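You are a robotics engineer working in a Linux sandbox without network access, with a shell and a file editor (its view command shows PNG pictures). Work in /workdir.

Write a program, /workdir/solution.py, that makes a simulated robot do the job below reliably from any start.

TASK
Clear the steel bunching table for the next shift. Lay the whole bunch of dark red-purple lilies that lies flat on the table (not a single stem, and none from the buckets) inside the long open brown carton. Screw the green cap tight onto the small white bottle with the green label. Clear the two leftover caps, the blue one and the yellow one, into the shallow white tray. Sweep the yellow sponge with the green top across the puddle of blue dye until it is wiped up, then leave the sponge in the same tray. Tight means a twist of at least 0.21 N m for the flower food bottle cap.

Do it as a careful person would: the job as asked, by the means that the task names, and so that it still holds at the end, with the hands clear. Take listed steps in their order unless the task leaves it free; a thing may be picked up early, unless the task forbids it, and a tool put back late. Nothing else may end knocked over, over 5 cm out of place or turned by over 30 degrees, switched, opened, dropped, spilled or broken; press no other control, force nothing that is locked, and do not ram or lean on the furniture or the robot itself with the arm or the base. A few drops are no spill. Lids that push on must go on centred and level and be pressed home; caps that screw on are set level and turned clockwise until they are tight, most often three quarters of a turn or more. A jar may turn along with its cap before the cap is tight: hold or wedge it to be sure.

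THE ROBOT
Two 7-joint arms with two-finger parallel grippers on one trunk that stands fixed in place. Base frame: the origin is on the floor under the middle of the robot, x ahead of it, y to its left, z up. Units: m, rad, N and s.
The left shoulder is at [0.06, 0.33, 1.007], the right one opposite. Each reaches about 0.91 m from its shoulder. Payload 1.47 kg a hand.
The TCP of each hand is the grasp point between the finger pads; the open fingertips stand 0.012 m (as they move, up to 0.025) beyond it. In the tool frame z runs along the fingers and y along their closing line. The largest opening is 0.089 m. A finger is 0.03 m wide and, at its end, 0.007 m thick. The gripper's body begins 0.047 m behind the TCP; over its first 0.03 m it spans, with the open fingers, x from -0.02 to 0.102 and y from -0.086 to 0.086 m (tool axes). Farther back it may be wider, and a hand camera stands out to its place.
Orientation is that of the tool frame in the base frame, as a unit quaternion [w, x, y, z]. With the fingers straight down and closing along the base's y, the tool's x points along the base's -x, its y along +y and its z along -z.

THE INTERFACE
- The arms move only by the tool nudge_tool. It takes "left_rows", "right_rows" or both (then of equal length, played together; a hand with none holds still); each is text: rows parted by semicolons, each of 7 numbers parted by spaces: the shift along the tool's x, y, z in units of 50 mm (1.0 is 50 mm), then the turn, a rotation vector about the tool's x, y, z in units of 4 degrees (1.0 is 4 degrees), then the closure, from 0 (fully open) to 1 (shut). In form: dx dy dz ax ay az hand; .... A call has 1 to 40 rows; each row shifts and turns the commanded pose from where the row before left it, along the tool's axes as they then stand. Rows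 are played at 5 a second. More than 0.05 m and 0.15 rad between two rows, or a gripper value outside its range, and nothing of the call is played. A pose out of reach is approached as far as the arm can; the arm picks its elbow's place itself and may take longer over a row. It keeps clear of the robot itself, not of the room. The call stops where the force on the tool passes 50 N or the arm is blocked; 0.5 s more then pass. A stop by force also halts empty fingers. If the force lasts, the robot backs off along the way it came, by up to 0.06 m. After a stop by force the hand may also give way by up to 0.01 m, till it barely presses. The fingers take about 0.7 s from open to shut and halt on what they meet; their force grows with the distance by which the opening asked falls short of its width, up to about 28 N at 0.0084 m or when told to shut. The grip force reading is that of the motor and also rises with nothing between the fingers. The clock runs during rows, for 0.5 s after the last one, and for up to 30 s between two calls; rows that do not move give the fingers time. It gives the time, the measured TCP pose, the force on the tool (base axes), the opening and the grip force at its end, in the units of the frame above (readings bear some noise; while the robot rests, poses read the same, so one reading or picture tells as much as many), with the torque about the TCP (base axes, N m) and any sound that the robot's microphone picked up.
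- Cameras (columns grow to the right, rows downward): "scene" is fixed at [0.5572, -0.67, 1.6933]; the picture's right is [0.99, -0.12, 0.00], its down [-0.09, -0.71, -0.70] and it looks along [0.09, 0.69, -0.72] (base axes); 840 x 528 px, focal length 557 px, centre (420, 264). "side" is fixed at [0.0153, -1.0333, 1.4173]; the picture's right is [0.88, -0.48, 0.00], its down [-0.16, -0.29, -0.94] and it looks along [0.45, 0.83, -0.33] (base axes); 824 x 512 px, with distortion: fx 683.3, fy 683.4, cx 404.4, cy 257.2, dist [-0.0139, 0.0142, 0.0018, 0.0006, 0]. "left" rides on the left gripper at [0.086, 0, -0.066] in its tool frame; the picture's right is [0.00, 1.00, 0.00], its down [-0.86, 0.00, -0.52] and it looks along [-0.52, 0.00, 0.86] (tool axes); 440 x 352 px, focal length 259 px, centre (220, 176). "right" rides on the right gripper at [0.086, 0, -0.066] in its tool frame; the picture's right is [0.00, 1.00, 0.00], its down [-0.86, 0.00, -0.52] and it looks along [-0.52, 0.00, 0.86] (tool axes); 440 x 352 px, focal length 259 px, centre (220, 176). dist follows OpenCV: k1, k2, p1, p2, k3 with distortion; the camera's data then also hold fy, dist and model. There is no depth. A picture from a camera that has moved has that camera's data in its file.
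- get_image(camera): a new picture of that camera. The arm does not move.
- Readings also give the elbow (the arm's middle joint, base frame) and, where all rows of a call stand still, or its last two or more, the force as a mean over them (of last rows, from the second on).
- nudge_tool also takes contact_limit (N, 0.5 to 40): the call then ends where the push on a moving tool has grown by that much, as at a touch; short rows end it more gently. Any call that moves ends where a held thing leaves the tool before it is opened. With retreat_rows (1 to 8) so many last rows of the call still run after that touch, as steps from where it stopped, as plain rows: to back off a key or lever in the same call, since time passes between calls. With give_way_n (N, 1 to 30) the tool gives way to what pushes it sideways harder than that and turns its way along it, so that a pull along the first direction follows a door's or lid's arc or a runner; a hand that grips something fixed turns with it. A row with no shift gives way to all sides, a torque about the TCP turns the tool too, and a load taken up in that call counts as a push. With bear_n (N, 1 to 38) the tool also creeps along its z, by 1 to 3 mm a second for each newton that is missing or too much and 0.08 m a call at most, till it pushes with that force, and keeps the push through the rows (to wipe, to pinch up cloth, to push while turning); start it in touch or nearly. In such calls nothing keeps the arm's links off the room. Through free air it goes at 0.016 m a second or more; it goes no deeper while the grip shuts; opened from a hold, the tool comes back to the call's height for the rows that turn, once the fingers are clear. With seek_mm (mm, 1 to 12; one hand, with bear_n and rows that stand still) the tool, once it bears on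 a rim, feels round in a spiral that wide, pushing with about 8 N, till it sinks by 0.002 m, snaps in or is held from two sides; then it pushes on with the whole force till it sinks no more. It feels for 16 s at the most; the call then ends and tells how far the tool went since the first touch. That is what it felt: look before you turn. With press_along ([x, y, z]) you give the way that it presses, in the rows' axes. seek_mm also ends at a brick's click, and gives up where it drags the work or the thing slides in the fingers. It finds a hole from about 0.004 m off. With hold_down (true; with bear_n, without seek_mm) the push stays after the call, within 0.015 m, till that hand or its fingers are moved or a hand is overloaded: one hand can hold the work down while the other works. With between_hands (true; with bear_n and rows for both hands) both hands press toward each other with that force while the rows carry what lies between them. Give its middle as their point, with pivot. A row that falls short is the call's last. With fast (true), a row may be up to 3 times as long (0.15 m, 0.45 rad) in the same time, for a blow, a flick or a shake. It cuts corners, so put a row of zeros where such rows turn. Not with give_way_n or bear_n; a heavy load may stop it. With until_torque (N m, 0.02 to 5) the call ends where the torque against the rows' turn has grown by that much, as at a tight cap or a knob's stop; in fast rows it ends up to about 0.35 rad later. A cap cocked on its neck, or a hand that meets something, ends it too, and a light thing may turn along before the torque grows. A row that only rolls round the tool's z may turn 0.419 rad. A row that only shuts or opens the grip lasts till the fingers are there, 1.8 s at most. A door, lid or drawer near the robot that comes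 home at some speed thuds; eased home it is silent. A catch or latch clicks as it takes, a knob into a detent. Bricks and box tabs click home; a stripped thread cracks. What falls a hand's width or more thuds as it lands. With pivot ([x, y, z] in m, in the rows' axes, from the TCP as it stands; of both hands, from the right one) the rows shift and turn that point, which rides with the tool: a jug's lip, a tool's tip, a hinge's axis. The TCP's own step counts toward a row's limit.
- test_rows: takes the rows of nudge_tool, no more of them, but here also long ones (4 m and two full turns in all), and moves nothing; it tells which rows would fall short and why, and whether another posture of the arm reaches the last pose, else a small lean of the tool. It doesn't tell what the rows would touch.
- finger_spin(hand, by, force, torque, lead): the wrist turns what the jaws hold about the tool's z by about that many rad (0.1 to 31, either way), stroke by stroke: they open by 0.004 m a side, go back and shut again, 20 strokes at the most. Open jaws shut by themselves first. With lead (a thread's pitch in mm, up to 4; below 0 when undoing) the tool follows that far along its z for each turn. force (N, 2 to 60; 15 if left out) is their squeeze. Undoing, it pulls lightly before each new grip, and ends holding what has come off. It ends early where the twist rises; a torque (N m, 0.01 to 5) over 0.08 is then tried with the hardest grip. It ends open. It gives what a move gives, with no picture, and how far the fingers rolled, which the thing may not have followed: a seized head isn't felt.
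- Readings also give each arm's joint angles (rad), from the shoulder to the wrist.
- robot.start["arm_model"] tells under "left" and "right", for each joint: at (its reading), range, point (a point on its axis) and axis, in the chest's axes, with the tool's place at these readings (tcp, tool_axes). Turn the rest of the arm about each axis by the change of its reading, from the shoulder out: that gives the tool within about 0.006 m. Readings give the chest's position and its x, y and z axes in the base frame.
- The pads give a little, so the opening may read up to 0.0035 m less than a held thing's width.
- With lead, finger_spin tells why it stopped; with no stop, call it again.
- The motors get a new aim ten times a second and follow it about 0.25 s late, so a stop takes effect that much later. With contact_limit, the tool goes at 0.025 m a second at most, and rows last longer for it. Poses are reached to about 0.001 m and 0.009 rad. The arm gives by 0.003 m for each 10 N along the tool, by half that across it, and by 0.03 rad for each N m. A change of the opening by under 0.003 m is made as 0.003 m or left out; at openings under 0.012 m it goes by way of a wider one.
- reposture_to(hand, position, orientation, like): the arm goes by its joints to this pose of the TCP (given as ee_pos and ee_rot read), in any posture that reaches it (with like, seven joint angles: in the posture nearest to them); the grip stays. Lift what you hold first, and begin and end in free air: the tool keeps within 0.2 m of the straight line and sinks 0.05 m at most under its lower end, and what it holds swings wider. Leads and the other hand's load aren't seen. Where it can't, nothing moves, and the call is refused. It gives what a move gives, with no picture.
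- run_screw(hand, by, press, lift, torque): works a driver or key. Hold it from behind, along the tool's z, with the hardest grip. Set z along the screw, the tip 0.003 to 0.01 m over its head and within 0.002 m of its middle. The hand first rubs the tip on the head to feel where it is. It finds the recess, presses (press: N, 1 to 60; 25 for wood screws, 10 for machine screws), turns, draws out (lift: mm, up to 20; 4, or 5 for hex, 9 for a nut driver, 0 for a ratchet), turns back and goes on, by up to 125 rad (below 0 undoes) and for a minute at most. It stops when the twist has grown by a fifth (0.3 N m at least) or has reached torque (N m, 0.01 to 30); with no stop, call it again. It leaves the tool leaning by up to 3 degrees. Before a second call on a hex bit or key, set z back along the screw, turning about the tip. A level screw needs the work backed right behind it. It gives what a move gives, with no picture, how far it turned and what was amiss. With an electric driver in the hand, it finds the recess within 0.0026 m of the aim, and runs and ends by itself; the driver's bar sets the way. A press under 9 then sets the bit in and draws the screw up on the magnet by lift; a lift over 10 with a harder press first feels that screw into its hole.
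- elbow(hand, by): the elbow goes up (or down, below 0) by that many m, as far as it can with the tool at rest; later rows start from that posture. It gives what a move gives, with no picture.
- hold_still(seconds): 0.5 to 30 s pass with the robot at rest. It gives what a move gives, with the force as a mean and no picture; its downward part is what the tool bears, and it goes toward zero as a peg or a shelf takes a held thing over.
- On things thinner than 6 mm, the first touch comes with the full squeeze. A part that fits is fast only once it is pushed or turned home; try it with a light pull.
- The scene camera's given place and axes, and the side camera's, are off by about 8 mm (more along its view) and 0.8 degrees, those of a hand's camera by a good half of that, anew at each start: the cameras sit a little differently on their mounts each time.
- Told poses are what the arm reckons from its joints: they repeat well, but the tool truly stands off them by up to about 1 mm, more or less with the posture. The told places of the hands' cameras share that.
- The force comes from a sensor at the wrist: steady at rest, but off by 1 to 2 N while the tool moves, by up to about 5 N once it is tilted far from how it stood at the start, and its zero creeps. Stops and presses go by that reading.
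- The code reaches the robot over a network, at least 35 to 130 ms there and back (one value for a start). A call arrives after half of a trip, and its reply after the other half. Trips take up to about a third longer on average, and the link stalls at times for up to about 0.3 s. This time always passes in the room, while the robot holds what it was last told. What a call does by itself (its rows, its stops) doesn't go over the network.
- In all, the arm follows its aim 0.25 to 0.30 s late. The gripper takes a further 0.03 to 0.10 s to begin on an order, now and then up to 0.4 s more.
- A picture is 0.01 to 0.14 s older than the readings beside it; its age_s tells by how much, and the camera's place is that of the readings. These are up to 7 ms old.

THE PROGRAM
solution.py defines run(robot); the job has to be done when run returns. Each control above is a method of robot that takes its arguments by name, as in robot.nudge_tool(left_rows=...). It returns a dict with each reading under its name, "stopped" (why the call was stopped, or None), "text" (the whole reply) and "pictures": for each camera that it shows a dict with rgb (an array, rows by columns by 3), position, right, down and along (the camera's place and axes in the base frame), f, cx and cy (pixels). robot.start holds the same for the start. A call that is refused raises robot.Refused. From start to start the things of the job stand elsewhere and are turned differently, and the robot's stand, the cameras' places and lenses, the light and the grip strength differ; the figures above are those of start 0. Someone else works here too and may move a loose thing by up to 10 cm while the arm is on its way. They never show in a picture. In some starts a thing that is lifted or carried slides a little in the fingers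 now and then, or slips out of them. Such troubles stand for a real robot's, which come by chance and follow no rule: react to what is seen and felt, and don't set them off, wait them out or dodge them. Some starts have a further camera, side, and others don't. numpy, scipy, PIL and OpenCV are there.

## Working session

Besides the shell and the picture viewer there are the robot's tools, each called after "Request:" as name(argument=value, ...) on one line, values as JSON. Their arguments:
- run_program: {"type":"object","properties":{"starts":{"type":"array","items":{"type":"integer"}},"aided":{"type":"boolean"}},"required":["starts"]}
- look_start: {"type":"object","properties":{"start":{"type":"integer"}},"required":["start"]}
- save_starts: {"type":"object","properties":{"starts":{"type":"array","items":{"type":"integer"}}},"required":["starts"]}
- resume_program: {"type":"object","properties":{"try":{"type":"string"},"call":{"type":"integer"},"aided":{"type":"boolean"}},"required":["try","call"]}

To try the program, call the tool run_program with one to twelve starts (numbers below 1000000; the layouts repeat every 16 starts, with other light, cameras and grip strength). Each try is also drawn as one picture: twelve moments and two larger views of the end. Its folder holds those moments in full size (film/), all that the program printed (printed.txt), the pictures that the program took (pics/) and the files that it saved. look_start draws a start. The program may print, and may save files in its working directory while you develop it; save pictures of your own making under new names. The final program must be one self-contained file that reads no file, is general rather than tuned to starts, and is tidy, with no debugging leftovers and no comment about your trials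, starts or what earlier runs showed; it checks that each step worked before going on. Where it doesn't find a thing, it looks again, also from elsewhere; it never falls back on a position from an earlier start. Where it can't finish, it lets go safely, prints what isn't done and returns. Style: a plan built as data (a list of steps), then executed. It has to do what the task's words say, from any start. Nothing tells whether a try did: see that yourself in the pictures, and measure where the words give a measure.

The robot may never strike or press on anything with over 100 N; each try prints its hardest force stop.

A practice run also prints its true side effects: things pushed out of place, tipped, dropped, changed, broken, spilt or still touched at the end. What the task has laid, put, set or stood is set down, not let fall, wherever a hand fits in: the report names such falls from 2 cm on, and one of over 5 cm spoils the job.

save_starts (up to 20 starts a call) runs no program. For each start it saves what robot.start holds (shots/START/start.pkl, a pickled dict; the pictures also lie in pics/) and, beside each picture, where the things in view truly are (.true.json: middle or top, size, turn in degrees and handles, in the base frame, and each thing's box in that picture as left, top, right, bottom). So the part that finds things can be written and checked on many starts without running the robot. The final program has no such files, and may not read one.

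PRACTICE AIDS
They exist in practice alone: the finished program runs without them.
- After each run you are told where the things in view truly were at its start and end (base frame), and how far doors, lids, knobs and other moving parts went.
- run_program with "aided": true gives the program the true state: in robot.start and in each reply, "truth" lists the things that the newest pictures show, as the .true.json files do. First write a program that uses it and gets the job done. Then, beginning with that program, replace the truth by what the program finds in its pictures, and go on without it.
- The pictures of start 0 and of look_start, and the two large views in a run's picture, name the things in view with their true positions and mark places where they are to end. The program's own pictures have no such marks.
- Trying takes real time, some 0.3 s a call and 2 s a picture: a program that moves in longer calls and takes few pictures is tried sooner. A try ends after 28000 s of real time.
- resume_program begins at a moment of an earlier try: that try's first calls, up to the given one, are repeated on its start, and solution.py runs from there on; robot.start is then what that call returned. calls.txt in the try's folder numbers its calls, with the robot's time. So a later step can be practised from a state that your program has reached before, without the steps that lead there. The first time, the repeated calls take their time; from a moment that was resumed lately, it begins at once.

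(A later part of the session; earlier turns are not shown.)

```bash
cd /workdir; cat src/10_head.py src/30_vision.py
```

```text
"""Clears the bunching table: lilies into the carton, the green cap onto the bottle,
the spare caps into the tray, the dye wiped up and the sponge left in the tray.

Things are found with the two hand cameras, whose mounts are calibrated on the way.
Grasps and paths are chosen against a simple model of the hands and the table.
The job itself is the list PLAN at the end of the file.
"""
from dataclasses import dataclass, field
from itertools import product

import cv2
import numpy as np
from scipy.ndimage import gaussian_filter1d
from scipy.optimize import least_squares, minimize
from scipy.spatial.transform import Rotation

# Sizes of the things, in m.
CAP_RADIUS, CAP_HEIGHT = 0.019, 0.016
BOTTLE_RADIUS, BOTTLE_HEIGHT = 0.034, 0.168
MOUTH_RADIUS, COLLAR_RADIUS, COLLAR_HEIGHT = 0.0148, 0.0175, 0.150
CAPPED_HEIGHT = 0.174
CARTON_SIZE = np.array([0.66, 0.22, 0.125])
TRAY_SIZE = np.array([0.22, 0.16, 0.035])
SPONGE_SIZE = np.array([0.092, 0.063, 0.032])
WALL = 0.004
BUNCH_LENGTH = 0.545
BUNCH_BALANCE = 0.24        # from the cut ends to the balance point
BUNCH_SLOPE = 0.10          # a lying bunch rises toward its blooms
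STEMS_HEIGHT = 0.038        # of the stems' middle at the balance point

UP = np.array([0.0, 0.0, 1.0])


class StepFailed(Exception):
    """A step did not work; the message says why."""


# ---------------------------------------------------------------- geometry

def turn(vector):
    return Rotation.from_rotvec(vector).as_matrix()


def turn_vector(matrix):
    return Rotation.from_matrix(matrix).as_rotvec()


def norm(vector):
    return np.linalg.norm(vector, axis=-1)


def unit(vector):
    return vector / norm(vector)[..., None]


def wrap(angle, period=2 * np.pi):
    return (angle + period / 2) % period - period / 2


def level(angle):
    """The horizontal unit vector (or vectors) with that heading."""
    return np.stack([np.cos(angle), np.sin(angle), np.zeros_like(angle)], axis=-1)


def heading(vector):
    return float(np.arctan2(vector[1], vector[0]))


def at_height(point, z):
    return np.array([point[0], point[1], z])


def angles(first, last, step):
    """From first to last degrees, in rad."""
    return np.radians(np.arange(first, last + 1e-6, step))


# A pose is [x, y, z, spin, lean x, lean y]: the fingers point down with the tool's x at the
# heading spin, and are then swung out by the lean's length (rad) in the lean's direction.

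def axes_of(poses):
    x = level(poses[..., 3])
    down = np.broadcast_to(-UP, x.shape)
    swing = np.stack([poses[..., 5], -poses[..., 4], np.zeros_like(poses[..., 4])], axis=-1)
    return turn(swing) @ np.stack([x, np.cross(down, x), down], axis=-1)


def pose_of(position, axes):
    z = axes[:, 2]
    lean = np.arccos(np.clip(-z[2], -1, 1)) * level(heading(z))
    return np.array([*position, heading(turn(np.cross(UP, lean)) @ axes[:, 0]), *lean[:2]])


def pose_at(point, spin, tilt=0.0, depth=0.0, toward=None):
    """The pose that has point at that depth beyond the TCP; it leans along spin unless told."""
    pose = np.array([*point, spin, *(tilt * level(spin if toward is None else toward)[:2])])
    return shifted(pose, -depth * axes_of(pose)[:, 2])


def shifted(poses, shift):
    return poses + np.concatenate([shift, np.zeros_like(shift)], axis=-1)


def raised(poses, height):
    return shifted(poses, height * UP)


def travel(change):
    """The size of a change of pose, with turns counted by the way of the hand's outer parts."""
    return np.maximum(norm(change[..., :3]), 0.25 * (abs(change[..., 3]) + norm(change[..., 4:])))


def path_through(poses, step):
    """Poses at most a step apart along the straight legs between these, without the first."""
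    return np.concatenate([np.linspace(a, b, int(travel(b - a) / step) + 2)[1:]
                           for a, b in zip(poses, poses[1:])])


@dataclass
class Thing:
    """Where a thing is: the middle of its top (the balance point of the bunch) and its heading."""
    at: np.ndarray
    yaw: float = 0.0

    def local(self, points):
        return (points - self.at) @ turn(self.yaw * UP)

    def place(self, offsets):
        return self.at + np.asarray(offsets) @ turn(self.yaw * UP).T


# ---------------------------------------------------------------- seeing

# Hue from, hue to (OpenCV's 0 to 180), least saturation, least value.
COLOURS = {
    "green": (54, 84, 80, 45),
    "blue": (100, 120, 110, 55),
    "yellow": (20, 31, 150, 110),
    "brown": (11, 21, 75, 70),
    "stem": (30, 56, 100, 25),
    "bloom": (160, 186, 130, 30),
    "dye": (96, 120, 38, 40),
}
SEARCH_X, SEARCH_Y = (0.25, 1.2), (-0.75, 0.75)


class View:
    """One picture of a hand camera, with the place from which it was taken."""

    def __init__(self, picture, fingers, mount):
        self.f, self.centre = picture["f"], np.array([picture["cx"], picture["cy"]]) - 0.5
        self.told_at = np.array(picture["position"], float)
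        self.told_axes = np.column_stack([picture[k] for k in ("right", "down", "along")])
        self.remount(mount)
        self.rgb = self.balanced(np.ascontiguousarray(picture["rgb"], np.uint8))
        smooth = cv2.GaussianBlur(self.rgb, (0, 0), 0.7)
        self.grey = smooth.mean(axis=2)
        self.hsv = cv2.cvtColor(smooth.clip(0, 255).astype(np.uint8), cv2.COLOR_RGB2HSV)
        self.free = np.ones(self.grey.shape, np.uint8)
        for ball in fingers:
            radius = self.f * (ball[3] + 0.007) / ((ball[:3] - self.at) @ self.axes[:, 2])
            cv2.circle(self.free, [int(v) for v in self.pixel(ball[:3])], int(radius), 0, -1)

    @staticmethod
    def balanced(rgb):
        """Takes the colour cast out, judging by the grey and white parts of the picture."""
        hsv = cv2.cvtColor(rgb, cv2.COLOR_RGB2HSV)
        neutral = rgb[(hsv[..., 1] < 75) & (hsv[..., 2] > 70) & (hsv[..., 2] < 250)].astype(float)
        cast = np.median(neutral / neutral.mean(1, keepdims=True), 0) if len(neutral) > 500 else 1
        return (rgb / cast).astype(np.float32)

    def remount(self, mount):
        """Corrects the camera's told place by a shift and a turn in its own axes."""
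        self.at = self.told_at + self.told_axes @ mount[:3]
        self.axes = self.told_axes @ turn(mount[3:])

    def pixel(self, points):
        seen = (points - self.at) @ self.axes
        return self.centre + self.f * seen[..., :2] / np.maximum(seen[..., 2:], 1e-3)

    def on_level(self, pixels, z):
        """Where the rays through these pixels meet the height z."""
        flat = (np.asarray(pixels, float) - self.centre) / self.f
        rays = flat @ self.axes[:, :2].T + self.axes[:, 2]
        return self.at + rays * ((z - self.at[2]) / np.minimum(rays[..., 2], -1e-3))[..., None]

    def sample(self, image, points):
        """The image's values at a 2D array of points in the room; zero outside the picture."""
        uv = self.pixel(points).clip(-9, 9999).astype(np.float32)
        return cv2.remap(image.astype(np.float32), uv[..., 0], uv[..., 1], cv2.INTER_LINEAR)

    def shows(self, points):
        return self.sample(self.free, np.atleast_2d(points)[None])[0] > 0.99

    def grain(self, point):
        """The size of a pixel at that point."""
        return (point - self.at) @ self.axes[:, 2] / self.f

    def mask(self, colour):
        low, high, saturation, value = COLOURS[colour]
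        hue, s, v = np.moveaxis(self.hsv.astype(int), 2, 0)
        return (((hue - low) % 180 <= high - low) & (s >= saturation) & (v >= value)) * self.free

    def edges(self, points, normals, span, image=None):
        """How far along each normal the strongest edge lies, and its strength.

        With a one-channel image, only edges where it rises along the normal count."""
        steps = np.linspace(-span, span, 41)
        lines = points[:, None] + steps[None, :, None] * normals[:, None]
        per_pixel = self.grain(points.mean(0)) / (steps[1] - steps[0])
        values = self.sample(self.rgb if image is None else image, lines)
        slope = gaussian_filter1d(values, max(0.6 * per_pixel, 0.7), axis=1, order=1, mode="nearest")
        slope = norm(slope) if image is None else slope
        peak = slope.argmax(1)
        near = abs(np.arange(len(steps)) - peak[:, None]) <= max(1.5 * per_pixel, 1)
        weight = np.maximum(slope - 0.7 * slope.max(1, keepdims=True), 0) * near + 1e-9
        usable = (self.sample(self.free, lines).min(1) > 0.99) & (peak > 2) & (peak < len(steps) - 3)
        return weight @ steps / weight.sum(1), slope.max(1).clip(0) * per_pixel * usable


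def disc(size):
    return cv2.getStructuringElement(cv2.MORPH_ELLIPSE, (size, size))


def blobs(mask, opening=3):
    """The outlines of a mask's patches in pixels, largest first."""
    mask = cv2.morphologyEx(mask, cv2.MORPH_OPEN, disc(opening))
    outlines = cv2.findContours(mask, cv2.RETR_EXTERNAL, cv2.CHAIN_APPROX_NONE)[0]
    return [c[:, 0] for c in sorted(outlines, key=cv2.contourArea, reverse=True) if len(c) > 12]


def bounding_box(points):
    """The middle, the long and short side, the heading and the filled share of a level outline."""
    flat = (1000 * points[:, :2]).astype(np.float32)
    middle, (a, b), angle = cv2.minAreaRect(flat)
    return (at_height(np.divide(middle, 1000), points[0, 2]), max(a, b) / 1000, min(a, b) / 1000,
            np.radians(angle if a > b else angle + 90), cv2.contourArea(flat) / max(a * b, 1))


def robust_fit(terms, values, weights, tolerance):
    """Linear least squares that discounts outliers; also gives the share of rows that agree."""
    trust = weights
    for scale in (4, 2, 1, 1):
        answer = np.linalg.lstsq(terms * trust[:, None], values * trust, rcond=1e-3)[0]
        miss = (terms @ answer - values) / tolerance
        trust = weights / (1 + (miss / scale) ** 2)
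    return answer, np.mean((abs(miss) < 1.5) & (weights > 0.3))


def fit_circle(view, centre, radius, image=None, arc=np.pi):
    """Fits a level circle to the picture's edges, using the arc that faces away from the camera."""
    normals = level(heading(centre - view.at) + np.linspace(-arc, arc, 48))
    share = 0.0
    for span in (0.003, 0.0015, 0.0015):
        grain = view.grain(centre)
        offsets, strength = view.edges(centre + radius * normals, normals, span + 2 * grain, image)
        terms = np.column_stack([normals[:, :2], np.ones(len(normals))])
        step, share = robust_fit(terms, offsets, np.minimum(strength / 12, 1), 0.4 * grain + 1e-4)
        centre, radius = centre + [step[0], step[1], 0], radius + step[2]
    return centre, radius, share


def fit_rectangle(views, thing, size, spans):
    """Fits a level rectangle of a known size to the edges in several pictures."""
    along = np.linspace(-0.44, 0.44, 30)
    sides = [(np.array(n), np.array(t)) for n, t in (((1, 0, 0), (0, 1, 0)), ((0, 1, 0), (1, 0, 0)))]
    outline = np.array([(s * n / 2 + a * t) * size for n, t in sides for s in (1, -1) for a in along])
    facing = np.array([s * n for n, _ in sides for s in (1, -1) for _ in along], float)
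    terms = np.tile(np.column_stack([facing[:, :2], np.cross(outline, facing)[:, 2] / size[0]]),
                    (len(views), 1))
    for span in spans:
        normals = facing @ turn(thing.yaw * UP).T
        offsets, strength = np.hstack([v.edges(thing.place(outline), normals, span) for v in views])
        step, _ = robust_fit(terms, offsets, np.minimum(strength / 8, 1), 0.002)
        thing = Thing(thing.place([step[0], step[1], 0]), thing.yaw + step[2] / size[0])
    return thing


def level_map(views, z, evidence, cell):
    """Evidence from the pictures, laid onto a map of the height z and averaged."""
    x, y = np.meshgrid(np.arange(*SEARCH_X, cell), np.arange(*SEARCH_Y, cell))
    points = np.dstack([x, y, np.full_like(x, z)])
    total = sum(view.sample(evidence(view) * view.free, points) for view in views)
    count = sum(view.sample(view.free, points) for view in views)
    return points, total / np.maximum(count, 1)


def outline_score(chart, outline, cell):
    """For each cell of a map, the mean evidence along an outline drawn round it."""
    reach = int(norm(outline).max() / cell) + 2
    kernel = np.zeros((2 * reach + 1,) * 2, np.uint8)
    corners = np.round(16 * (outline[:, :2] / cell + reach)).astype(np.int32)
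    cv2.polylines(kernel, [corners], True, 255, 1, cv2.LINE_AA, 4)
    return cv2.filter2D(chart, -1, kernel / np.float32(kernel.sum()), borderType=cv2.BORDER_CONSTANT)


def find_rim(views, z, size, evidence, yaws):
    """The rectangle at the height z with the most evidence along it, and that evidence."""
    points, chart = level_map(views, z, evidence, 0.0015)
    points, chart = points[::2, ::2], cv2.GaussianBlur(chart, (0, 0), 1)[::2, ::2]
    corners = np.array([(1, 1, 0), (-1, 1, 0), (-1, -1, 0), (1, -1, 0)]) * (size - WALL) / 2
    best = (0.0, None)
    for yaw in yaws:
        score = outline_score(chart, corners @ turn(yaw * UP).T, 0.003)
        if score.max() > best[0]:
            best = (score.max(), Thing(points.reshape(-1, 3)[score.argmax()], yaw))
    return best


def white_lines(view):
    ridge = cv2.morphologyEx(view.grey, cv2.MORPH_TOPHAT, disc(9))
    return np.clip(8 * ridge / (view.grey + 20) - 0.15, 0, 1) * (view.hsv[..., 1] < 45) * (view.grey > 100)


def brown_edges(view):
    slope = np.hypot(*np.gradient(view.grey))
    return np.clip(30 * slope / (view.grey + 20) - 0.2, 0, 1) * cv2.dilate(view.mask("brown"), disc(5))


def green_lines(view):
    red, green, blue = np.moveaxis(cv2.GaussianBlur(view.rgb, (0, 0), 0.7), 2, 0)
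    greenness = np.maximum(green - np.maximum(red, blue), 0)
    ridge = cv2.morphologyEx(greenness, cv2.MORPH_TOPHAT, disc(15))
    return cv2.dilate(np.clip(ridge / 14 - 0.3, 0, 1), disc(3))


def whiteness(view):
    return view.rgb.min(axis=2)


def find_tray(views, table):
    score, tray = find_rim(views, table + TRAY_SIZE[2], TRAY_SIZE, white_lines,
                           np.radians(np.arange(-90, 90, 2)))
    return tray if score > 0.3 else None


def find_carton(views, table):
    score, carton = find_rim(views, table + CARTON_SIZE[2], CARTON_SIZE, brown_edges,
                             np.radians(np.arange(50, 131)))
    return fit_rectangle(views, carton, CARTON_SIZE, (0.009, 0.006)) if score > 0.3 else None


def find_sponge(view, z):
    """The sponge, by its green top at the height z."""
    for outline in blobs(view.mask("green"), 5):
        middle, long, short, yaw, filled = bounding_box(view.on_level(outline, z))
        if abs(long - SPONGE_SIZE[0]) < 0.014 and abs(short - SPONGE_SIZE[1]) < 0.011 and filled > 0.8:
            return fit_rectangle([view], Thing(middle, yaw), SPONGE_SIZE, (0.005,))
    return None


def find_cap(view, colour, z):
    """A cap whose top is at about the height z."""
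    best = (0.6, None)
    for outline in blobs(view.mask(colour), 5):
        points = view.on_level(outline, z)
        middle, long, short, _, filled = bounding_box(points)
        if not (0.028 < short < 0.05 and long < 0.065 and filled > 0.65):
            continue
        away = level(heading(middle - view.at))
        guess = middle + away * (((points - middle) @ away).max() - CAP_RADIUS)
        centre, radius, share = fit_circle(view, guess, CAP_RADIUS, arc=1.75)
        if abs(radius - CAP_RADIUS) < 0.003 and share > best[0]:
            best = (share, Thing(centre))
    return best[1]


def find_bottle(view, table):
    """The open bottle, by the white rim round its darker mouth, over the green collar."""
    ring, cell = level(angles(0, 350, 10)), 0.0015
    points, white = level_map([view], table + BOTTLE_HEIGHT, whiteness, cell)
    collars = level_map([view], table + COLLAR_HEIGHT, green_lines, cell)[1]
    rim, inside = (outline_score(white, ring * (MOUTH_RADIUS + r), cell) for r in (0.001, -0.004))
    collar = cv2.dilate(outline_score(collars, ring * COLLAR_RADIUS, cell), disc(3))
    score = (rim - inside) / (rim + 40) * collar
    if score.max() < 0.07:
        return None
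    guess = points.reshape(-1, 3)[score.argmax()]
    centre, radius, share = fit_circle(view, guess, MOUTH_RADIUS, whiteness(view))
    return Thing(centre) if abs(radius - MOUTH_RADIUS) < 0.003 and share > 0.5 else None


def find_bunch(view, z):
    """The lying bunch whose balance point is at the height z, headed toward its blooms."""
    blooms = view.mask("bloom")
    plant = view.mask("stem") | blooms
    count, labels = cv2.connectedComponents(cv2.dilate(plant, disc(9)))
    for label in sorted(range(1, count), key=lambda k: -np.sum(labels == k))[:5]:
        rows, columns = np.nonzero((labels == label) & (plant > 0))
        pixels, red = np.column_stack([columns, rows]), blooms[rows, columns] > 0
        if red.sum() < 200 or (~red).sum() < 800:
            continue
        points = view.on_level(pixels, z)
        bunch = Thing(points.mean(0), heading(points[red].mean(0) - points[~red].mean(0)))
        for _ in range(4):
            along, across, _ = bunch.local(points).T
            end = np.percentile(along, 0.1)
            stems = (along > end + 0.01) & (along < end + BUNCH_BALANCE + 0.02)
            if stems.sum() < 50:
                break
            slope, side = np.polyfit(along[stems] - end - BUNCH_BALANCE, across[stems], 1)
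            bunch = Thing(bunch.place([end + BUNCH_BALANCE, side, 0]), bunch.yaw + np.arctan(slope))
            points = view.on_level(pixels, z + BUNCH_SLOPE * bunch.local(points)[:, 0].clip(-0.3, 0.3))
        else:
            along, across, _ = bunch.local(points).T
            if -0.03 < np.ptp(along) - BUNCH_LENGTH < 0.08 and 0.004 < across[stems].std() < 0.012:
                return bunch
    return None


def calibrate(sightings, table):
    """Solves for the hand cameras' mounts and the table's height from sightings of the caps.

    A sighting is (side, view, colour, pixel). Gives the mounts, the height and the usual miss."""
    sides = ("left", "right")
    colours = sorted({colour for _, _, colour, _ in sightings})
    guesses = [np.median([view.on_level(pixel, table + CAP_HEIGHT)[:2]
                          for _, view, seen, pixel in sightings if seen == colour], 0)
               for colour in colours]
    spread = np.tile([0.003, 0.003, 0.005, 0.006, 0.006, 0.006], 2)

    def misses(values):
        errors = []
        for side, view, colour, pixel in sightings:
            view.remount(values[:12].reshape(2, 6)[sides.index(side)])
            top = at_height(values[13:].reshape(-1, 2)[colours.index(colour)], values[12] + CAP_HEIGHT)
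            errors.append((view.pixel(top) - pixel) / 0.5)
        return np.concatenate(errors + [values[:12] / spread])

    values = np.concatenate([np.zeros(12), [table], *guesses])
    for loss in ("soft_l1", "cauchy"):
        values = least_squares(misses, values, loss=loss, f_scale=2.0, x_scale=0.005).x
    return dict(zip(sides, values[:12].reshape(2, 6))), values[12], np.median(abs(misses(values)[:-12])) / 2
```

```bash
cd /workdir; cat src/40_motion.py
```

```text
# ---------------------------------------------------------------- clearance

OPEN = 0.089
FULL_STRETCH = 0.649        # from the shoulder to the wrist
WRIST_BACK, WRIST_ASIDE = 0.247, 0.076
SPIN_LIMIT = np.radians(125)
CAMERA_AT, CAMERA_CLEAR_RAY = np.array([0.086, 0, -0.066]), np.array([-0.34, 0, 0.94])


def fingertip(width):
    """How far the fingertips stand beyond the TCP at that opening."""
    return np.sqrt(0.055 ** 2 - (width / 2 - 0.009) ** 2) - 0.030


def finger_balls(width):
    """The fingers as balls [x, y, z, radius] in the tool frame."""
    y, z = width / 2, fingertip(width)
    one = [(x, y + r, z - back, r)
           for back, r, xs in ((0.004, 0.004, (-0.012, 0, 0.012)), (0.014, 0.004, (-0.012, 0.012)),
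                               (0.024, 0.005, (-0.011, 0, 0.011)), (0.036, 0.008, (-0.008, 0.008)))
           for x in xs]
    one += [(0, y + 0.014, z - 0.050, 0.015), (0, y + 0.026, z - 0.061, 0.015)]
    return np.concatenate([one, np.multiply(one, (1, -1, 1, 1))])


def hand_balls(width):
    """The whole hand, with its camera, as balls in the tool frame."""
    side = [(0, width / 4 + 0.03, fingertip(width) / 2 - 0.076, 0.016), (0, 0.028, -0.067, 0.022),
            (0, 0.025, -0.090, 0.028), (0, 0.018, -0.115, 0.033), (0, 0.008, -0.140, 0.038),
            (0, 0.012, -0.165, 0.038), (-0.042, 0.008, -0.095, 0.016), (-0.042, 0.008, -0.11, 0.016)]
    middle = [(0, 0, -0.067, 0.022), (0, 0, -0.2, 0.04), (0, 0, -0.24, 0.048),
              (0.092, 0, -0.076, 0.019), (0.07, 0, -0.098, 0.012), (0.05, 0, -0.117, 0.012)]
    return np.concatenate([finger_balls(width), side, np.multiply(side, (1, -1, 1, 1)), middle])


@dataclass
class Block:
    """An upright prism with a rounded rectangle for its plan; if hollow, only its walls."""
    top: Thing
    half: tuple = (0.0, 0.0)
    rounding: float = 0.0
    height: float = 2.0
    hollow: bool = False

    def plan_distance(self, points):
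        beyond = abs(self.top.local(points)[..., :2]) - self.half
        outside = norm(np.maximum(beyond, 0)) + np.minimum(beyond.max(-1), 0) - self.rounding
        return abs(outside + WALL / 2) - WALL / 2 if self.hollow else outside

    def distance(self, points):
        aside = self.plan_distance(points)
        above = abs(points[..., 2] - self.top.at[2] + self.height / 2) - self.height / 2
        return np.hypot(aside.clip(0), above.clip(0)) + np.maximum(aside, above).clip(None, 0)


def gaps(blocks, centres, radii):
    """The distance of each ball from the nearest block."""
    return np.min([block.distance(centres) for block in blocks], axis=0) - radii


# ---------------------------------------------------------------- moving

class Arm:
    """One arm with its hand and camera."""

    def __init__(self, job, side):
        self.job, self.side = job, side
        self.sign = 1 if side == "left" else -1
        start = job.robot.start
        self.shoulder = np.add(start["chest position"], start["arm_model"][side]["point"][0])
        self.asked_width = OPEN
        self.holding = None             # the name of what it carries
        self.load = np.zeros((0, 4))    # and that thing as balls in the tool frame
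        self.mount = np.zeros(6)
        self.rest = pose_at(self.shoulder + [0.34, 0.12 * self.sign, 0.21], 0.0, np.radians(38))

    def read(self, name):
        return np.array(self.job.readings[f"{self.side}_{name}"], float)

    @property
    def pose(self):
        w, x, y, z = self.read("ee_rot")
        return self.unwound(pose_of(self.read("ee_pos"), Rotation.from_quat([x, y, z, w]).as_matrix()))

    @property
    def other(self):
        return self.job.right if self.side == "left" else self.job.left

    def bearing(self, points):
        return np.arctan2(points[..., 1] - self.shoulder[1], points[..., 0] - self.shoulder[0])

    def twist(self, poses):
        """The spin, counted from the direction in which the arm reaches."""
        return wrap(poses[..., 3] - self.bearing(poses))

    def unwound(self, poses):
        """The same poses, with the spin on the turn that the last joint can follow."""
        poses = np.array(poses, float)
        poses[..., 3] = self.bearing(poses) + self.twist(poses)
        return poses

    def wrist(self, poses):
        z = axes_of(poses)[..., 2]
        behind = poses[..., :3] - WRIST_BACK * z
        out = behind - self.shoulder
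        return behind - WRIST_ASIDE * unit(out - z * np.sum(out * z, axis=-1, keepdims=True))

    def slack(self, poses):
        """How far the arm is from being stretched straight."""
        return FULL_STRETCH - norm(self.wrist(poses) - self.shoulder)

    def within_reach(self, poses, slack=0.02):
        """The poses, drawn toward the shoulder at their height as far as needed."""
        for _ in range(3):
            inward = unit((self.shoulder - self.wrist(poses)) * (1, 1, 0))
            poses = shifted(poses, inward * np.maximum(slack - self.slack(poses), 0)[..., None])
        return poses

    def body(self, poses, width=None, load=None):
        """Centres and radii of balls for the hand, its load, the wrist and the forearm."""
        balls = np.concatenate([hand_balls(float(self.read("grip_width")) if width is None else width),
                                self.load if load is None else load])
        poses = np.atleast_2d(poses)
        hand = poses[:, None, :3] + balls[:, :3] @ np.swapaxes(axes_of(poses), 1, 2)
        wrist = self.wrist(poses)[:, None]
        elbow = (wrist + self.shoulder) / 2 + 0.1 * UP
        forearm = wrist + (elbow - wrist) * np.array([[0.0], [0.25], [0.5]])
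        return np.concatenate([hand, forearm], axis=1), np.append(balls[:, 3], [0.06] * 3)

    def clearance(self, poses, blocks, width=None, load=None):
        return gaps(blocks, *self.body(poses, width, load)).min(axis=1)

    def play(self, rows, **options):
        """Plays rows of shifts (m) and turns (rad) in the tool frame; gives why it stopped, if so."""
        closure = np.clip(1 - self.asked_width / OPEN, 0, 1)
        lines = [" ".join(f"{v:.5f}" for v in (*row[:3] / 0.05, *np.degrees(row[3:]) / 4, closure))
                 for row in rows]
        for first in range(0, len(lines), 40):
            text = "; ".join(lines[first:first + 40])
            stopped = self.job.call("nudge_tool", **{f"{self.side}_rows": text}, **options)["stopped"]
            if stopped:
                return stopped
        return None

    def follow(self, poses, step=0.03, **options):
        """Goes through the poses in straight legs; gives why it stopped, if so."""
        here = self.pose
        path = np.vstack([here, path_through([here, *self.unwound(poses)], step)])
        axes = axes_of(path)
        shifts = np.einsum("nij,ni->nj", axes[:-1], np.diff(path[:, :3], axis=0))
        return self.play(np.hstack([shifts, turn_vector(np.swapaxes(axes[:-1], 1, 2) @ axes[1:])]), **options)

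    def move(self, *poses, step=0.03, **options):
        """As follow, where nothing should stop the hand."""
        stopped = self.follow(poses, step, **options)
        if stopped or norm(self.pose[:3] - poses[-1][:3]) > 0.008:
            raise StepFailed(f"the {self.side} hand did not get there: {stopped or 'it fell short'}")

    def route(self, goal, blocks, margin):
        """The cheapest of many paths to the goal that keeps the margin; loads travel low."""
        ends = np.array([self.pose, self.unwound(goal)])
        random = np.random.default_rng(0)
        shares = np.sort(random.uniform(-0.2, 1.2, (2500, 2, 1)).clip(0, 1), axis=1)
        detours = random.normal(size=(2500, 2, 6)) * 0.5 + random.normal(size=(2500, 1, 6))
        detours *= np.linspace(0, 1, 2500)[:, None, None] * [0.1, 0.1, 0.15, 0.5, 0.1, 0.1]
        detours[..., 2] = abs(detours[..., 2]) * random.uniform(0, 1, (2500, 1))
        routes = np.concatenate([np.tile(ends[0], (2500, 1, 1)),
                                 self.within_reach((ends[0] + shares * (ends[1] - ends[0]) + detours)
                                                   .reshape(-1, 6)).reshape(-1, 2, 6),
                                 np.tile(ends[1], (2500, 1, 1))], axis=1)
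        legs = np.diff(routes, axis=1)
        cost = (norm(legs[..., :3]) + 0.1 * norm(legs[..., 3:])).sum(1)
        if self.holding:
            cost += 2 * routes[:, 1:3, 2].sum(1) - 2 * routes[..., 0].min(1)
        room, slack = self.clearance(ends, blocks), self.slack(ends)
        others, other_radii = self.other.body(self.other.pose)
        for route in routes[np.argsort(cost)]:
            path = path_through(route, 0.018 if self.holding else 0.03)
            away = norm(path[:, None, :3] - ends[:, :3])
            path = self.within_reach(path, np.minimum(0.015, (slack + 0.1 * away).min(1)))
            needed = np.minimum(margin, (room + 0.2 * away).min(1)) - 0.002
            centres, radii = self.body(path)
            if (abs(path[:, 3] - self.bearing(path)).max() < np.pi - 0.1
                    and np.all(gaps(blocks, centres, radii).min(1) > needed)
                    and (norm(centres[:, :, None] - others) - radii[:, None] - other_radii).min() > 0.012):
                return path
        raise StepFailed(f"there is no clear way for the {self.side} hand")

    def go(self, goal, margin=0.02, blocks=None):
        """Goes to a pose in free air, round whatever is in the way."""
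        if travel(self.unwound(goal) - self.pose) > 0.003:
            self.move(*self.route(goal, blocks or self.job.blocks(), margin), step=0.035)

    def park(self):
        if travel(self.rest - self.pose) > 0.02:
            self.go(self.rest, margin=0.03)

    def grip(self, width):
        """Asks for an opening and gives the one that results."""
        self.asked_width = width
        self.play(np.zeros((2, 6)))
        return float(self.read("grip_width"))

    def take_up(self, name, balls):
        """Notes that the hand now carries a thing, given as balls in the base frame."""
        pose = self.pose
        self.holding = name
        self.load = np.column_stack([(balls[:, :3] - pose[:3]) @ axes_of(pose), balls[:, 3]])

    def load_middle(self):
        pose = self.pose
        return pose[:3] + axes_of(pose) @ self.load[:, :3].mean(0)

    def let_go(self, width):
        self.grip(width)
        self.holding, self.load = None, np.zeros((0, 4))

    def look(self, past_fingers=True):
        """A new picture; the fingers are masked unless what they hold is to be seen."""
        picture = self.job.robot.get_image(camera=self.side)["pictures"][self.side]
        pose, fingers = self.pose, finger_balls(float(self.read("grip_width")))
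        fingers[:, :3] = pose[:3] + fingers[:, :3] @ axes_of(pose).T
        return View(picture, fingers if past_fingers else [], self.mount)

    def viewpoint(self, target, distance, spin=0.0, tilt=np.radians(25), toward=None):
        """A pose within reach from which the camera sees the target clear of the fingers."""
        pose = pose_at(target, spin, tilt, toward=toward)
        return self.within_reach(shifted(pose, -axes_of(pose) @ (CAMERA_AT + distance * CAMERA_CLEAR_RAY)))
```

```bash
cd /workdir; for f in dev/base0.py dev/e2.py dev/e3.py dev/e4.py dev/t1.py dev/t3.py dev/load.py dev/kin.py dev/tab.py; do echo "=== $f"; cat $f; done
```

```text
=== dev/base0.py
import numpy as np, cv2, pickle, time
from scipy.spatial.transform import Rotation as Rot
np.set_printoptions(precision=4,suppress=True,linewidth=160)
def rotv(v): return Rot.from_rotvec(v).as_matrix()
def logr(R): return Rot.from_matrix(R).as_rotvec()
def q2R(q): return Rot.from_quat([q[1],q[2],q[3],q[0]]).as_matrix()
def R2q(R):
    x,y,z,w=Rot.from_matrix(R).as_quat(); return [float(w),float(x),float(y),float(z)]
def tool(az,tilt=0,lean=None):
    """az: azimuth of tool x (deg); tilt: fingers swung toward azimuth lean"""
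    a=np.radians(az); l=a if lean is None else np.radians(lean)
    x=np.array([np.cos(a),np.sin(a),0]); z=np.array([0,0,-1.]); R=np.c_[x,np.cross(z,x),z]
    return rotv(np.radians(tilt)*np.array([np.sin(l),-np.cos(l),0]))@R
class Bot:
    def __init__(s,robot):
        s.r=robot; s.last=robot.start; s.cl={h:1-min(1,robot.start[h+'_grip_width']/0.0888) for h in('left','right')}; s.pics=[]
    def pose(s,h): return np.array(s.last[h+'_ee_pos']),q2R(s.last[h+'_ee_rot'])
    def rows(s,h,way,step=0.04,turn=0.12):
        p,R=s.pose(h); out=[]
        for p1,R1 in way:
            p1=np.array(p1,float); R1=R if R1 is None else R1
            w=logr(R.T@R1); n=int(max(1,np.ceil(np.linalg.norm(p1-p)/step),np.ceil(np.linalg.norm(w)/turn)))
            for i in range(n):
                Ri=R@rotv(w*i/n); out.append(np.r_[Ri.T@(p1-p)/n/0.05,np.degrees(w/n)/4,s.cl[h]])
            p,R=p1,R1
        return out
    def txt(s,rows): return '; '.join(' '.join('%.5f'%v for v in r) for r in rows)
    def play(s,h,rows,**k):
        for i in range(0,len(rows),40):
            s.last=s.r.nudge_tool(**{h+'_rows':s.txt(rows[i:i+40])},**k)
            if s.last['stopped']: break
        return s.last
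    def show(s,h,tag=''):
        l=s.last; print(tag,h,'t',l['t'],'p',l[h+'_ee_pos'],'F',l[h+'_ft_force'],'M',l[h+'_moment'],'w',l[h+'_grip_width'],l[h+'_finger_force'],'q',l[h+'_joint angles'],'STOP '+l['stopped'] if l['stopped'] else '',l.get('sound',''))
    def go(s,h,p,R=None,step=0.04,turn=0.12,**k):
        s.play(h,s.rows(h,[(p,R)],step,turn),**k); s.show(h,'go err %s %s'%((s.pose(h)[0]-p)*1000, '' if R is None else logr(s.pose(h)[1]@R.T)))
    def grip(s,h,w,n=1):
        s.cl[h]=float(np.clip(1-w/0.089,0,1)); s.play(h,[np.r_[np.zeros(6),s.cl[h]]]*n); s.show(h,'grip')
    def pic(s,c):
        s.last={**s.last,**s.r.get_image(camera=c)}; p=dict(s.last['pictures'][c]); p['cam']=c; p['truth']=s.last.get('truth'); p['read']={k:v for k,v in s.last.items() if k not in('pictures','truth')}; s.pics.append(p); pickle.dump(s.pics,open('pics.pkl','wb')); return p
    def truth(s,name,src=None):
        t=(src or s.last).get('truth'); t=t['things'] if isinstance(t,dict) else t
        for x in t or []:
            if name in x['name']: return x
=== dev/e2.py
def T(b,*names):
    for n in names:
        t=[x for x in b.last['truth'] if x['name']==n]
        print('   TRUTH',[{k:v for k,v in x.items() if k not in('size','box')} for x in t])
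def bunch(robot,b):
    c=np.array(b.truth('alstro')['centre']); d=.19; ext=.008
    def frame(zz,a):
        xx=a-(a@zz)*zz; xx/=np.linalg.norm(xx); return np.c_[xx,np.cross(zz,xx),zz]
    zz=tool(0,45.5,-25.1)[:,2]; a=np.array([np.sin(.03),-np.cos(.03),-.045]); a/=np.linalg.norm(a); Rp=frame(zz,a); pp=np.array([.908,.125,.942])-ext*zz
    pitch=np.degrees(np.arcsin(a@zz)); print('pitch',pitch)
    Rg=tool(-88,pitch+5.7,-88); g=c+[-.035*d,d,-.1*d]-ext*Rg[:,2]
    b.grip('left',.07)
    b.go('left',g+[-.05,-.1,.2],Rg); b.go('left',g+[0,0,.05],Rg); b.go('left',g+[0,0,.004],Rg,contact_limit=4); b.grip('left',0)
    b.go('left',g+[0,0,.19],Rg); b.pic('scene');T(b,'alstroemeria bunch')
    Rm=rotv([0,0,.45])@Rg
    b.go('left',g+[0,0,.19],Rm)
    b.go('left',[.76,.17,1.07],rotv([0,0,.3])@Rg)
    b.go('left',pp+[-.01,0,.11],Rp); b.pic('scene');T(b,'alstroemeria bunch')
    b.go('left',pp+[0,0,-.02],Rp,contact_limit=3); b.pic('scene');T(b,'alstroemeria bunch','open bouquet carton')
    b.last=robot.hold_still(seconds=1); b.show('left')
    b.grip('left',.032); b.pic('scene');T(b,'alstroemeria bunch','open bouquet carton')
    b.grip('left',.045); b.pic('scene');T(b,'alstroemeria bunch','open bouquet carton')
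    b.go('left',pp+[-.05,0,.11],Rp);b.pic('left');T(b,'alstroemeria bunch','open bouquet carton')
def cap(robot,b):
    G='flower food bottle cap'; B='flower food bottle'
    bo=np.array([.634,-.089,0]); c=np.array([.66,.04,0])
    b.go('right',[0.40,-0.30,1.22],tool(90)); b.go('right',[0.45,-0.25,1.2],tool(20))
    b.go('left',[0.45,0.25,1.15],tool(-100)); b.grip('left',.06)
    R=tool(-40,20); b.go('left',c+[-.03,.03,1.02],R); b.pic('left')
    e=.017
    b.go('left',c+[0,0,.9]-e*R[:,2],R); b.pic('left')
    b.go('left',c+[0,0,.874]-e*R[:,2],R,contact_limit=4); b.grip('left',.034); b.pic('left')
    b.go('left',c+[-.02,0,1.08],R); b.pic('side'); T(b,G)
    R=tool(-40,20)
    b.go('left',bo+[0,0,1.06]-e*R[:,2],R); b.pic('left'); b.pic('side'); T(b,G,B)
    b.go('left',bo+[0,0,1.02]-e*R[:,2],R,contact_limit=2,step=.002);  b.pic('side'); T(b,G,B)
    b.grip('left',.06); b.go('left',bo+[-.05,.05,1.12],R);b.pic('side'); T(b,G,B)
    R1=tool(120,65,-60); p1=bo+[0,0,.953]-.006*R1[:,2]; pm=p1-.08*R1[:,2]
    b.grip('left',.089)
    b.go('left',[.55,.1,1.12],tool(30,35,-60)); b.go('left',pm+[-.02,.03,.06],R1); b.go('left',pm,R1);b.pic('left'); b.go('left',p1,R1,contact_limit=3); b.pic('left')
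    for w in(.072,.068,.064,.06): b.grip('left',w)
    b.pic('side'); T(b,G,B)
    R=tool(0); b.go('right',bo+[-.01,0,1.12],tool(0,15)); b.pic('right'); b.grip('right',.055)
    b.go('right',bo+[0,0,1.08],R); b.pic('right')
    b.go('right',bo+[0,0,1.047],R,contact_limit=3); b.pic('right'); b.pic('side')
    for i in range(3):
        b.last=robot.finger_spin(hand='right',by=3.14,force=20,torque=0.3,lead=3); b.show('right'); print({k:v for k,v in b.last.items() if k not in robot.start}); b.show('left'); b.pic('side'); T(b,G,B)
    b.grip('right',.06); b.go('right',bo+[-.02,0,1.1]); b.go('right',[0.45,-0.25,1.2],tool(20))
    b.grip('left',.089); b.go('left',pm,R1); b.go('left',[.45,.25,1.15],tool(30,35,-60))
    s=np.array([.517,-.089,0]); R=tool(166); b.grip('right',.089)
    b.go('right',s+[-.03,0,1.1],tool(90)); b.go('right',s+[0,0,1.0],R); b.pic('right'); b.go('right',s+[0,0,.893],R)
    for w in(.064,.06,.056,.052,.048): b.grip('right',w)
    b.pic('right'); b.go('right',s+[0,0,.91],R); b.go('right',[.55,0.0,.90],R); b.go('right',[.55,0.0,.88],R,contact_limit=3)
    for y in(.17,0.0,.17):
        p=b.pose('right')[0]; b.go('right',[.55,y,p[2]],R,step=.015,bear_n=5); b.pic('scene'); T(b,'sponge')
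    print(b.last['truth'][-3:])
    b.go('right',[.5,0.0,.95],R); b.pic('scene')
def run(robot):
    b=Bot(robot)
    (bunch if b.truth('carton')['centre'][0]>.87 else cap)(robot,b)
    print('.'*2500)
=== dev/e3.py
def run(robot):
    b=Bot(robot); b.show=lambda *a:None
    def T(tag):
        t=b.truth('alstro'); l=b.last; print(tag,l['t'],t['centre'],t['tilt'],l['left_ft_force'][2],l['left_moment'][0],l['left_grip_width'],l['left_finger_force'],l['stopped'] or '',{k:v for k,v in l.items() if 'sound' in k or 'hear' in k} or '')
    ext=.008
    b.grip('left',.07)
    c=np.array(b.truth('alstro')['centre'])
    b.go('left',c+[-.08,0,.25],tool(-88));b.pic('left')
    for d,pitch in((.19,26),(.19,0),(.05,20)):
        Rg=tool(-88,pitch,-88)
        for k in range(2):
            t=b.truth('alstro'); c=np.array(t['centre']); Rg=tool(t['yaw'],pitch); y=np.radians(t['yaw'])
            g=c-d*np.array([np.cos(y),np.sin(y),.1])-ext*Rg[:,2]
            b.go('left',g+[0,0,.06],Rg)
        b.go('left',g+[0,0,.004],Rg,contact_limit=4); b.grip('left',0); T('grip')
        for z in(.02,.05,.09,.13): b.go('left',g+[0,0,z],Rg); T(z)
        b.go('left',g+[0,0,.006],Rg);T('down');b.grip('left',.07);b.go('left',g+[0,0,.06],Rg);b.pic('left')
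=== dev/e4.py
def aim(target,dist,R):
    cam=np.array([.086,0,-.066]); al=np.array([-.40,0,.917])
    return np.array(target)-R@(cam+dist*al)
def run(robot):
    b=Bot(robot); b.show=lambda *a:None
    c=np.array(b.truth('carton')['centre']); t=np.array([c[0]-.183,c[1]+.14,.876])
    b.go('right',[.38,-.40,1.22],tool(100,15,0)); b.go('right',[.42,-.42,1.22],tool(15,40)); b.pic('right')
    b.go('left',[.38,.40,1.22],tool(-100,15,0)); b.go('left',[.44,.42,1.22],tool(0,38)); b.pic('left')
    for h,s in(('left',1),('right',-1)):
        b.go(h,[.52,.12*s,1.22],tool(0,38)); b.pic(h)
        b.go(h,[.70,c[1]+.12*s,1.20],tool(0,42)); b.pic(h)
        az=-20 if s>0 else 35
        for da,tilt,lean,d in((0,45,0,.28),(-85,22,-40,.30),(85,22,40,.30),(0,12,0,.30)):
            R=tool(az+da,tilt,az+lean); p=aim(t+[0,-.04,0],d,R)
            S=np.array([.06,.33*s,1.007])
            for i in range(5):
                z=R[:,2]; dd=p-.247*z-S; a=dd@z; e=np.hypot(a,np.linalg.norm(dd-a*z)-.076)-.62
                if e>0: p[:2]-=e*dd[:2]/np.linalg.norm(dd[:2])
            b.go(h,p,R); b.pic(h)
        b.go(h,[.42,.42*s,1.22],tool(0,38))
=== dev/t1.py
from kin import *
from scipy.optimize import minimize
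S=np.array([.06,.33,1.007])
B=balls(.034)
for cx,cy in((.85,0),(.85,-.05),(.9,0),(.9,-.05),(.9,-.1),(.9,.1)):
  for d in(.03,.12,.19,.23):
   for ext,reach,m in((.008,.643,.005),(.016,.647,.002)):
    def pose(v):
        x,z,tilt,lean,yaw=v; zz=tool(0,tilt*100,lean*100)[:,2]; a=np.array([np.sin(yaw),-np.cos(yaw),.1]); xx=a-(a@zz)*zz; xx/=np.linalg.norm(xx)
        return np.array([x,cy+.035+d,z])-ext*zz,np.c_[xx,np.cross(zz,xx),zz]
    def con(v):
        p,R=pose(v); P=p+B[:,:3]@R.T
        hx=v[0]+np.sin(v[4])*(d+.26); ex=v[0]-np.sin(v[4])*(.27-d)
        return np.r_[reach-stretch(S,p,R[:,2]),sdbox(P,np.array([cx-.306,cy,.7]),np.array([.2,.33,.285]))-B[:,3]-m,sdbox(P,np.array([cx,cy+.526,.7]),np.array([.11,.2,.285]))-B[:,3]-m,.04-abs(hx-cx),.08-abs(ex-cx),v[1]-(.904-.1*d)+.02]
    rs=[minimize(lambda v:v[1],[x0,1.,t0,l0,0],constraints={'type':'ineq','fun':con},method='SLSQP') for x0,t0,l0 in((.85,.35,-.15),(.92,.5,-.2),(.9,.4,0))]
    r=min([r for r in rs if con(r.x).min()>-1e-4],key=lambda r:r.fun)
    print(cx,cy,d,ext,r.x.round(3),'h',round(r.x[1]-(.904-.1*d),3),end=' | ')
   print()
=== dev/t3.py
import sys,glob,pickle,time; sys.path.insert(0,'dev')
import kin
exec(open('src/10_head.py').read()+open('src/30_vision.py').read())
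np.set_printoptions(precision=1,suppress=True,linewidth=200)
def mk(p):
    h=p['cam']; r=p['read']; B=kin.balls(r[h+'_grip_width']); B=B[B[:,2]>-.052]; B[:,:3]=r[h+'_ee_pos']+B[:,:3]@kin.q2R(r[h+'_ee_rot']).T
    return View(p,B,np.zeros(6))
for r in sorted(glob.glob('runs/006*')):
    P=pickle.load(open(r+'/pics.pkl','rb')); T={t['name']:t for p in P for t in p['truth']}
    c=np.array(T['open bouquet carton']['centre'])*[1,1,0]; V=[mk(p) for p in P]
    tr={'blue':c+[-.18,.24,.876],'yellow':c+[-.18,.14,.876],'green':c+[-.19,.04,.876]}
    S=[];t0=time.time()
    for p,v in zip(P,V):
        for k in tr:
            t=find_cap(v,k,.876)
            if t: S.append((p['cam'],v,k,v.pixel(t.at)))
    raw=np.array([norm(v.on_level(px,.876)-tr[k]) for _,v,k,px in S])*1000
    M,tab,miss=calibrate(S,.86)
    for p,v in zip(P,V): v.remount(M[p['cam']])
    e=np.array([(v.on_level(px,tab+.016)-tr[k]) for _,v,k,px in S])*1000
    print(r,len(S),'raw',np.median(raw).round(1),raw.max().round(1),'miss',miss.round(2),'err',e.mean(0),e.std(0)[:2],M['left']*1000,M['right']*1000)
    def E(t,n): return None if t is None else (1000*(t.at[:2]-T[n]['centre'][:2])).round(1).tolist()+([round(float(np.degrees(wrap(t.yaw-np.radians(T[n].get('yaw',0)),np.pi))),1)] if t.yaw and n!='sponge' else [])
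    print('  bottle',[E(find_bottle(v,tab),'flower food bottle') or 0 for v in V])
=== dev/load.py
import sys,glob,pickle,time; sys.path.insert(0,'dev')
import kin
from mont import mont
exec(open('src/10_head.py').read()+open('src/30_vision.py').read())
np.set_printoptions(precision=1,suppress=True,linewidth=200)
def mk(p):
    h=p['cam']; r=p['read']; B=kin.balls(r[h+'_grip_width']); B=B[B[:,2]>-.052]; B[:,:3]=r[h+'_ee_pos']+B[:,:3]@kin.q2R(r[h+'_ee_rot']).T
    return View(p,B,np.zeros(6))
def load(r):
    P=[p for p in pickle.load(open(r+'/pics.pkl','rb')) if p['cam'] in('left','right')]; T={t['name']:t for p in P for t in p['truth']}
    V=[mk(p) for p in P];S=[]
    for p,v in zip(P,V):
        for k in('blue','yellow','green'):
            t=find_cap(v,k,.876)
            if t: S.append((p['cam'],v,k,v.pixel(t.at)))
    M,tab,miss=calibrate(S,.86)
    for p,v in zip(P,V): v.remount(M[p['cam']])
    return V,T,tab
=== dev/kin.py
import sys; sys.path.insert(0,'dev')
from base0 import *
D=pickle.load(open('shots/0/start.pkl','rb'))
def fk(h,q):
    m=D['arm_model'][h]; R=np.eye(3); t=np.array([0,0,1.007]); P=[];A=[]
    for i in range(7):
        p=np.array(m['point'][i]); a=np.array(m['axis'][i]); P.append(R@p+t); A.append(R@a)
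        Ri=rotv(a/np.linalg.norm(a)*(q[i]-m['at'][i])); t=t+R@(p-Ri@p); R=R@Ri
    return R@m['tcp']+t,R@np.array(m['tool_axes']).T,np.array(P),np.array(A)
def ik(h,q,p,R,n=30):
    q=np.array(q,float); rg=np.array(D['arm_model'][h]['range'])
    for i in range(n):
        t,Rt,P,A=fk(h,q); e=np.r_[p-t,0.3*logr(R@Rt.T)]
        if np.linalg.norm(e)<1e-4: break
        J=np.r_[np.cross(A,t-P).T,0.3*A.T]; dq=J.T@np.linalg.solve(J@J.T+1e-4*np.eye(6),e)
        q=np.clip(q+dq*min(1,.3/abs(dq).max()),rg[:,0],rg[:,1])
    return q,np.linalg.norm(e)
def tip(w): return -0.030+np.sqrt(0.055**2-(w/2-0.009)**2)
def balls(w):
    t=tip(w);B=[]
    for s in(-1,1):
        y=w/2
        B+=[(x,s*(y+.004),t-.004,.004) for x in(-.012,0,.012)]+[(x,s*(y+.005),t-.02,.005) for x in(-.011,0,.011)]+[(x,s*(y+.008),t-.036,.008) for x in(-.008,.008)]
        B+=[(0,s*(y+.014),t-.05,.015),(0,s*(y+.026),t-.061,.015),(0,s*(y+.061)/2,(t-.152)/2,.016),(0,s*.028,-.067,.022),(0,s*.025,-.09,.028),(0,s*.018,-.115,.033),(0,s*.008,-.14,.038),(0,s*.012,-.165,.038),(-.042,s*.008,-.095,.016),(-.042,s*.008,-.11,.016)]
    B+=[(0,0,-.067,.022),(0,0,-.2,.04),(0,0,-.24,.045),(.092,0,-.076,.019),(.07,0,-.098,.012),(.05,0,-.117,.012)]
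    return np.array(B)
def stretch(S,p,z):
    d=p-0.247*z-S; a=d@z; return np.hypot(a,np.linalg.norm(d-a*z)-0.076)
def sdbox(P,c,h):
    q=abs(P-c)-h; return np.linalg.norm(np.maximum(q,0),axis=-1)+np.minimum(q.max(-1),0)
=== dev/tab.py
import json,glob,pickle,collections
T=collections.defaultdict(dict)
for s in range(20):
    for f in glob.glob(f'shots/{s}/pics/*.true.json'):
        for t in json.load(open(f))['things']:
            t.pop('box',None); T[t.pop('name')][s]=t
for n,v in T.items():
    print(n)
    for s,t in v.items(): print('  ',s,*[f'{b}' for a,b in t.items() if a!='size' or s<2])
for s in range(20):
    d=pickle.load(open(f'shots/{s}/start.pkl','rb'))
    print(s,d['left_ee_pos'],d['right_ee_pos'],d['chest position'],d['left_ee_rot'],d['right_ee_rot'],[(c,p['f'],p['rgb'].shape[:2], 'dist' in p) for c,p in d['pictures'].items() if c in('left','right')])
```

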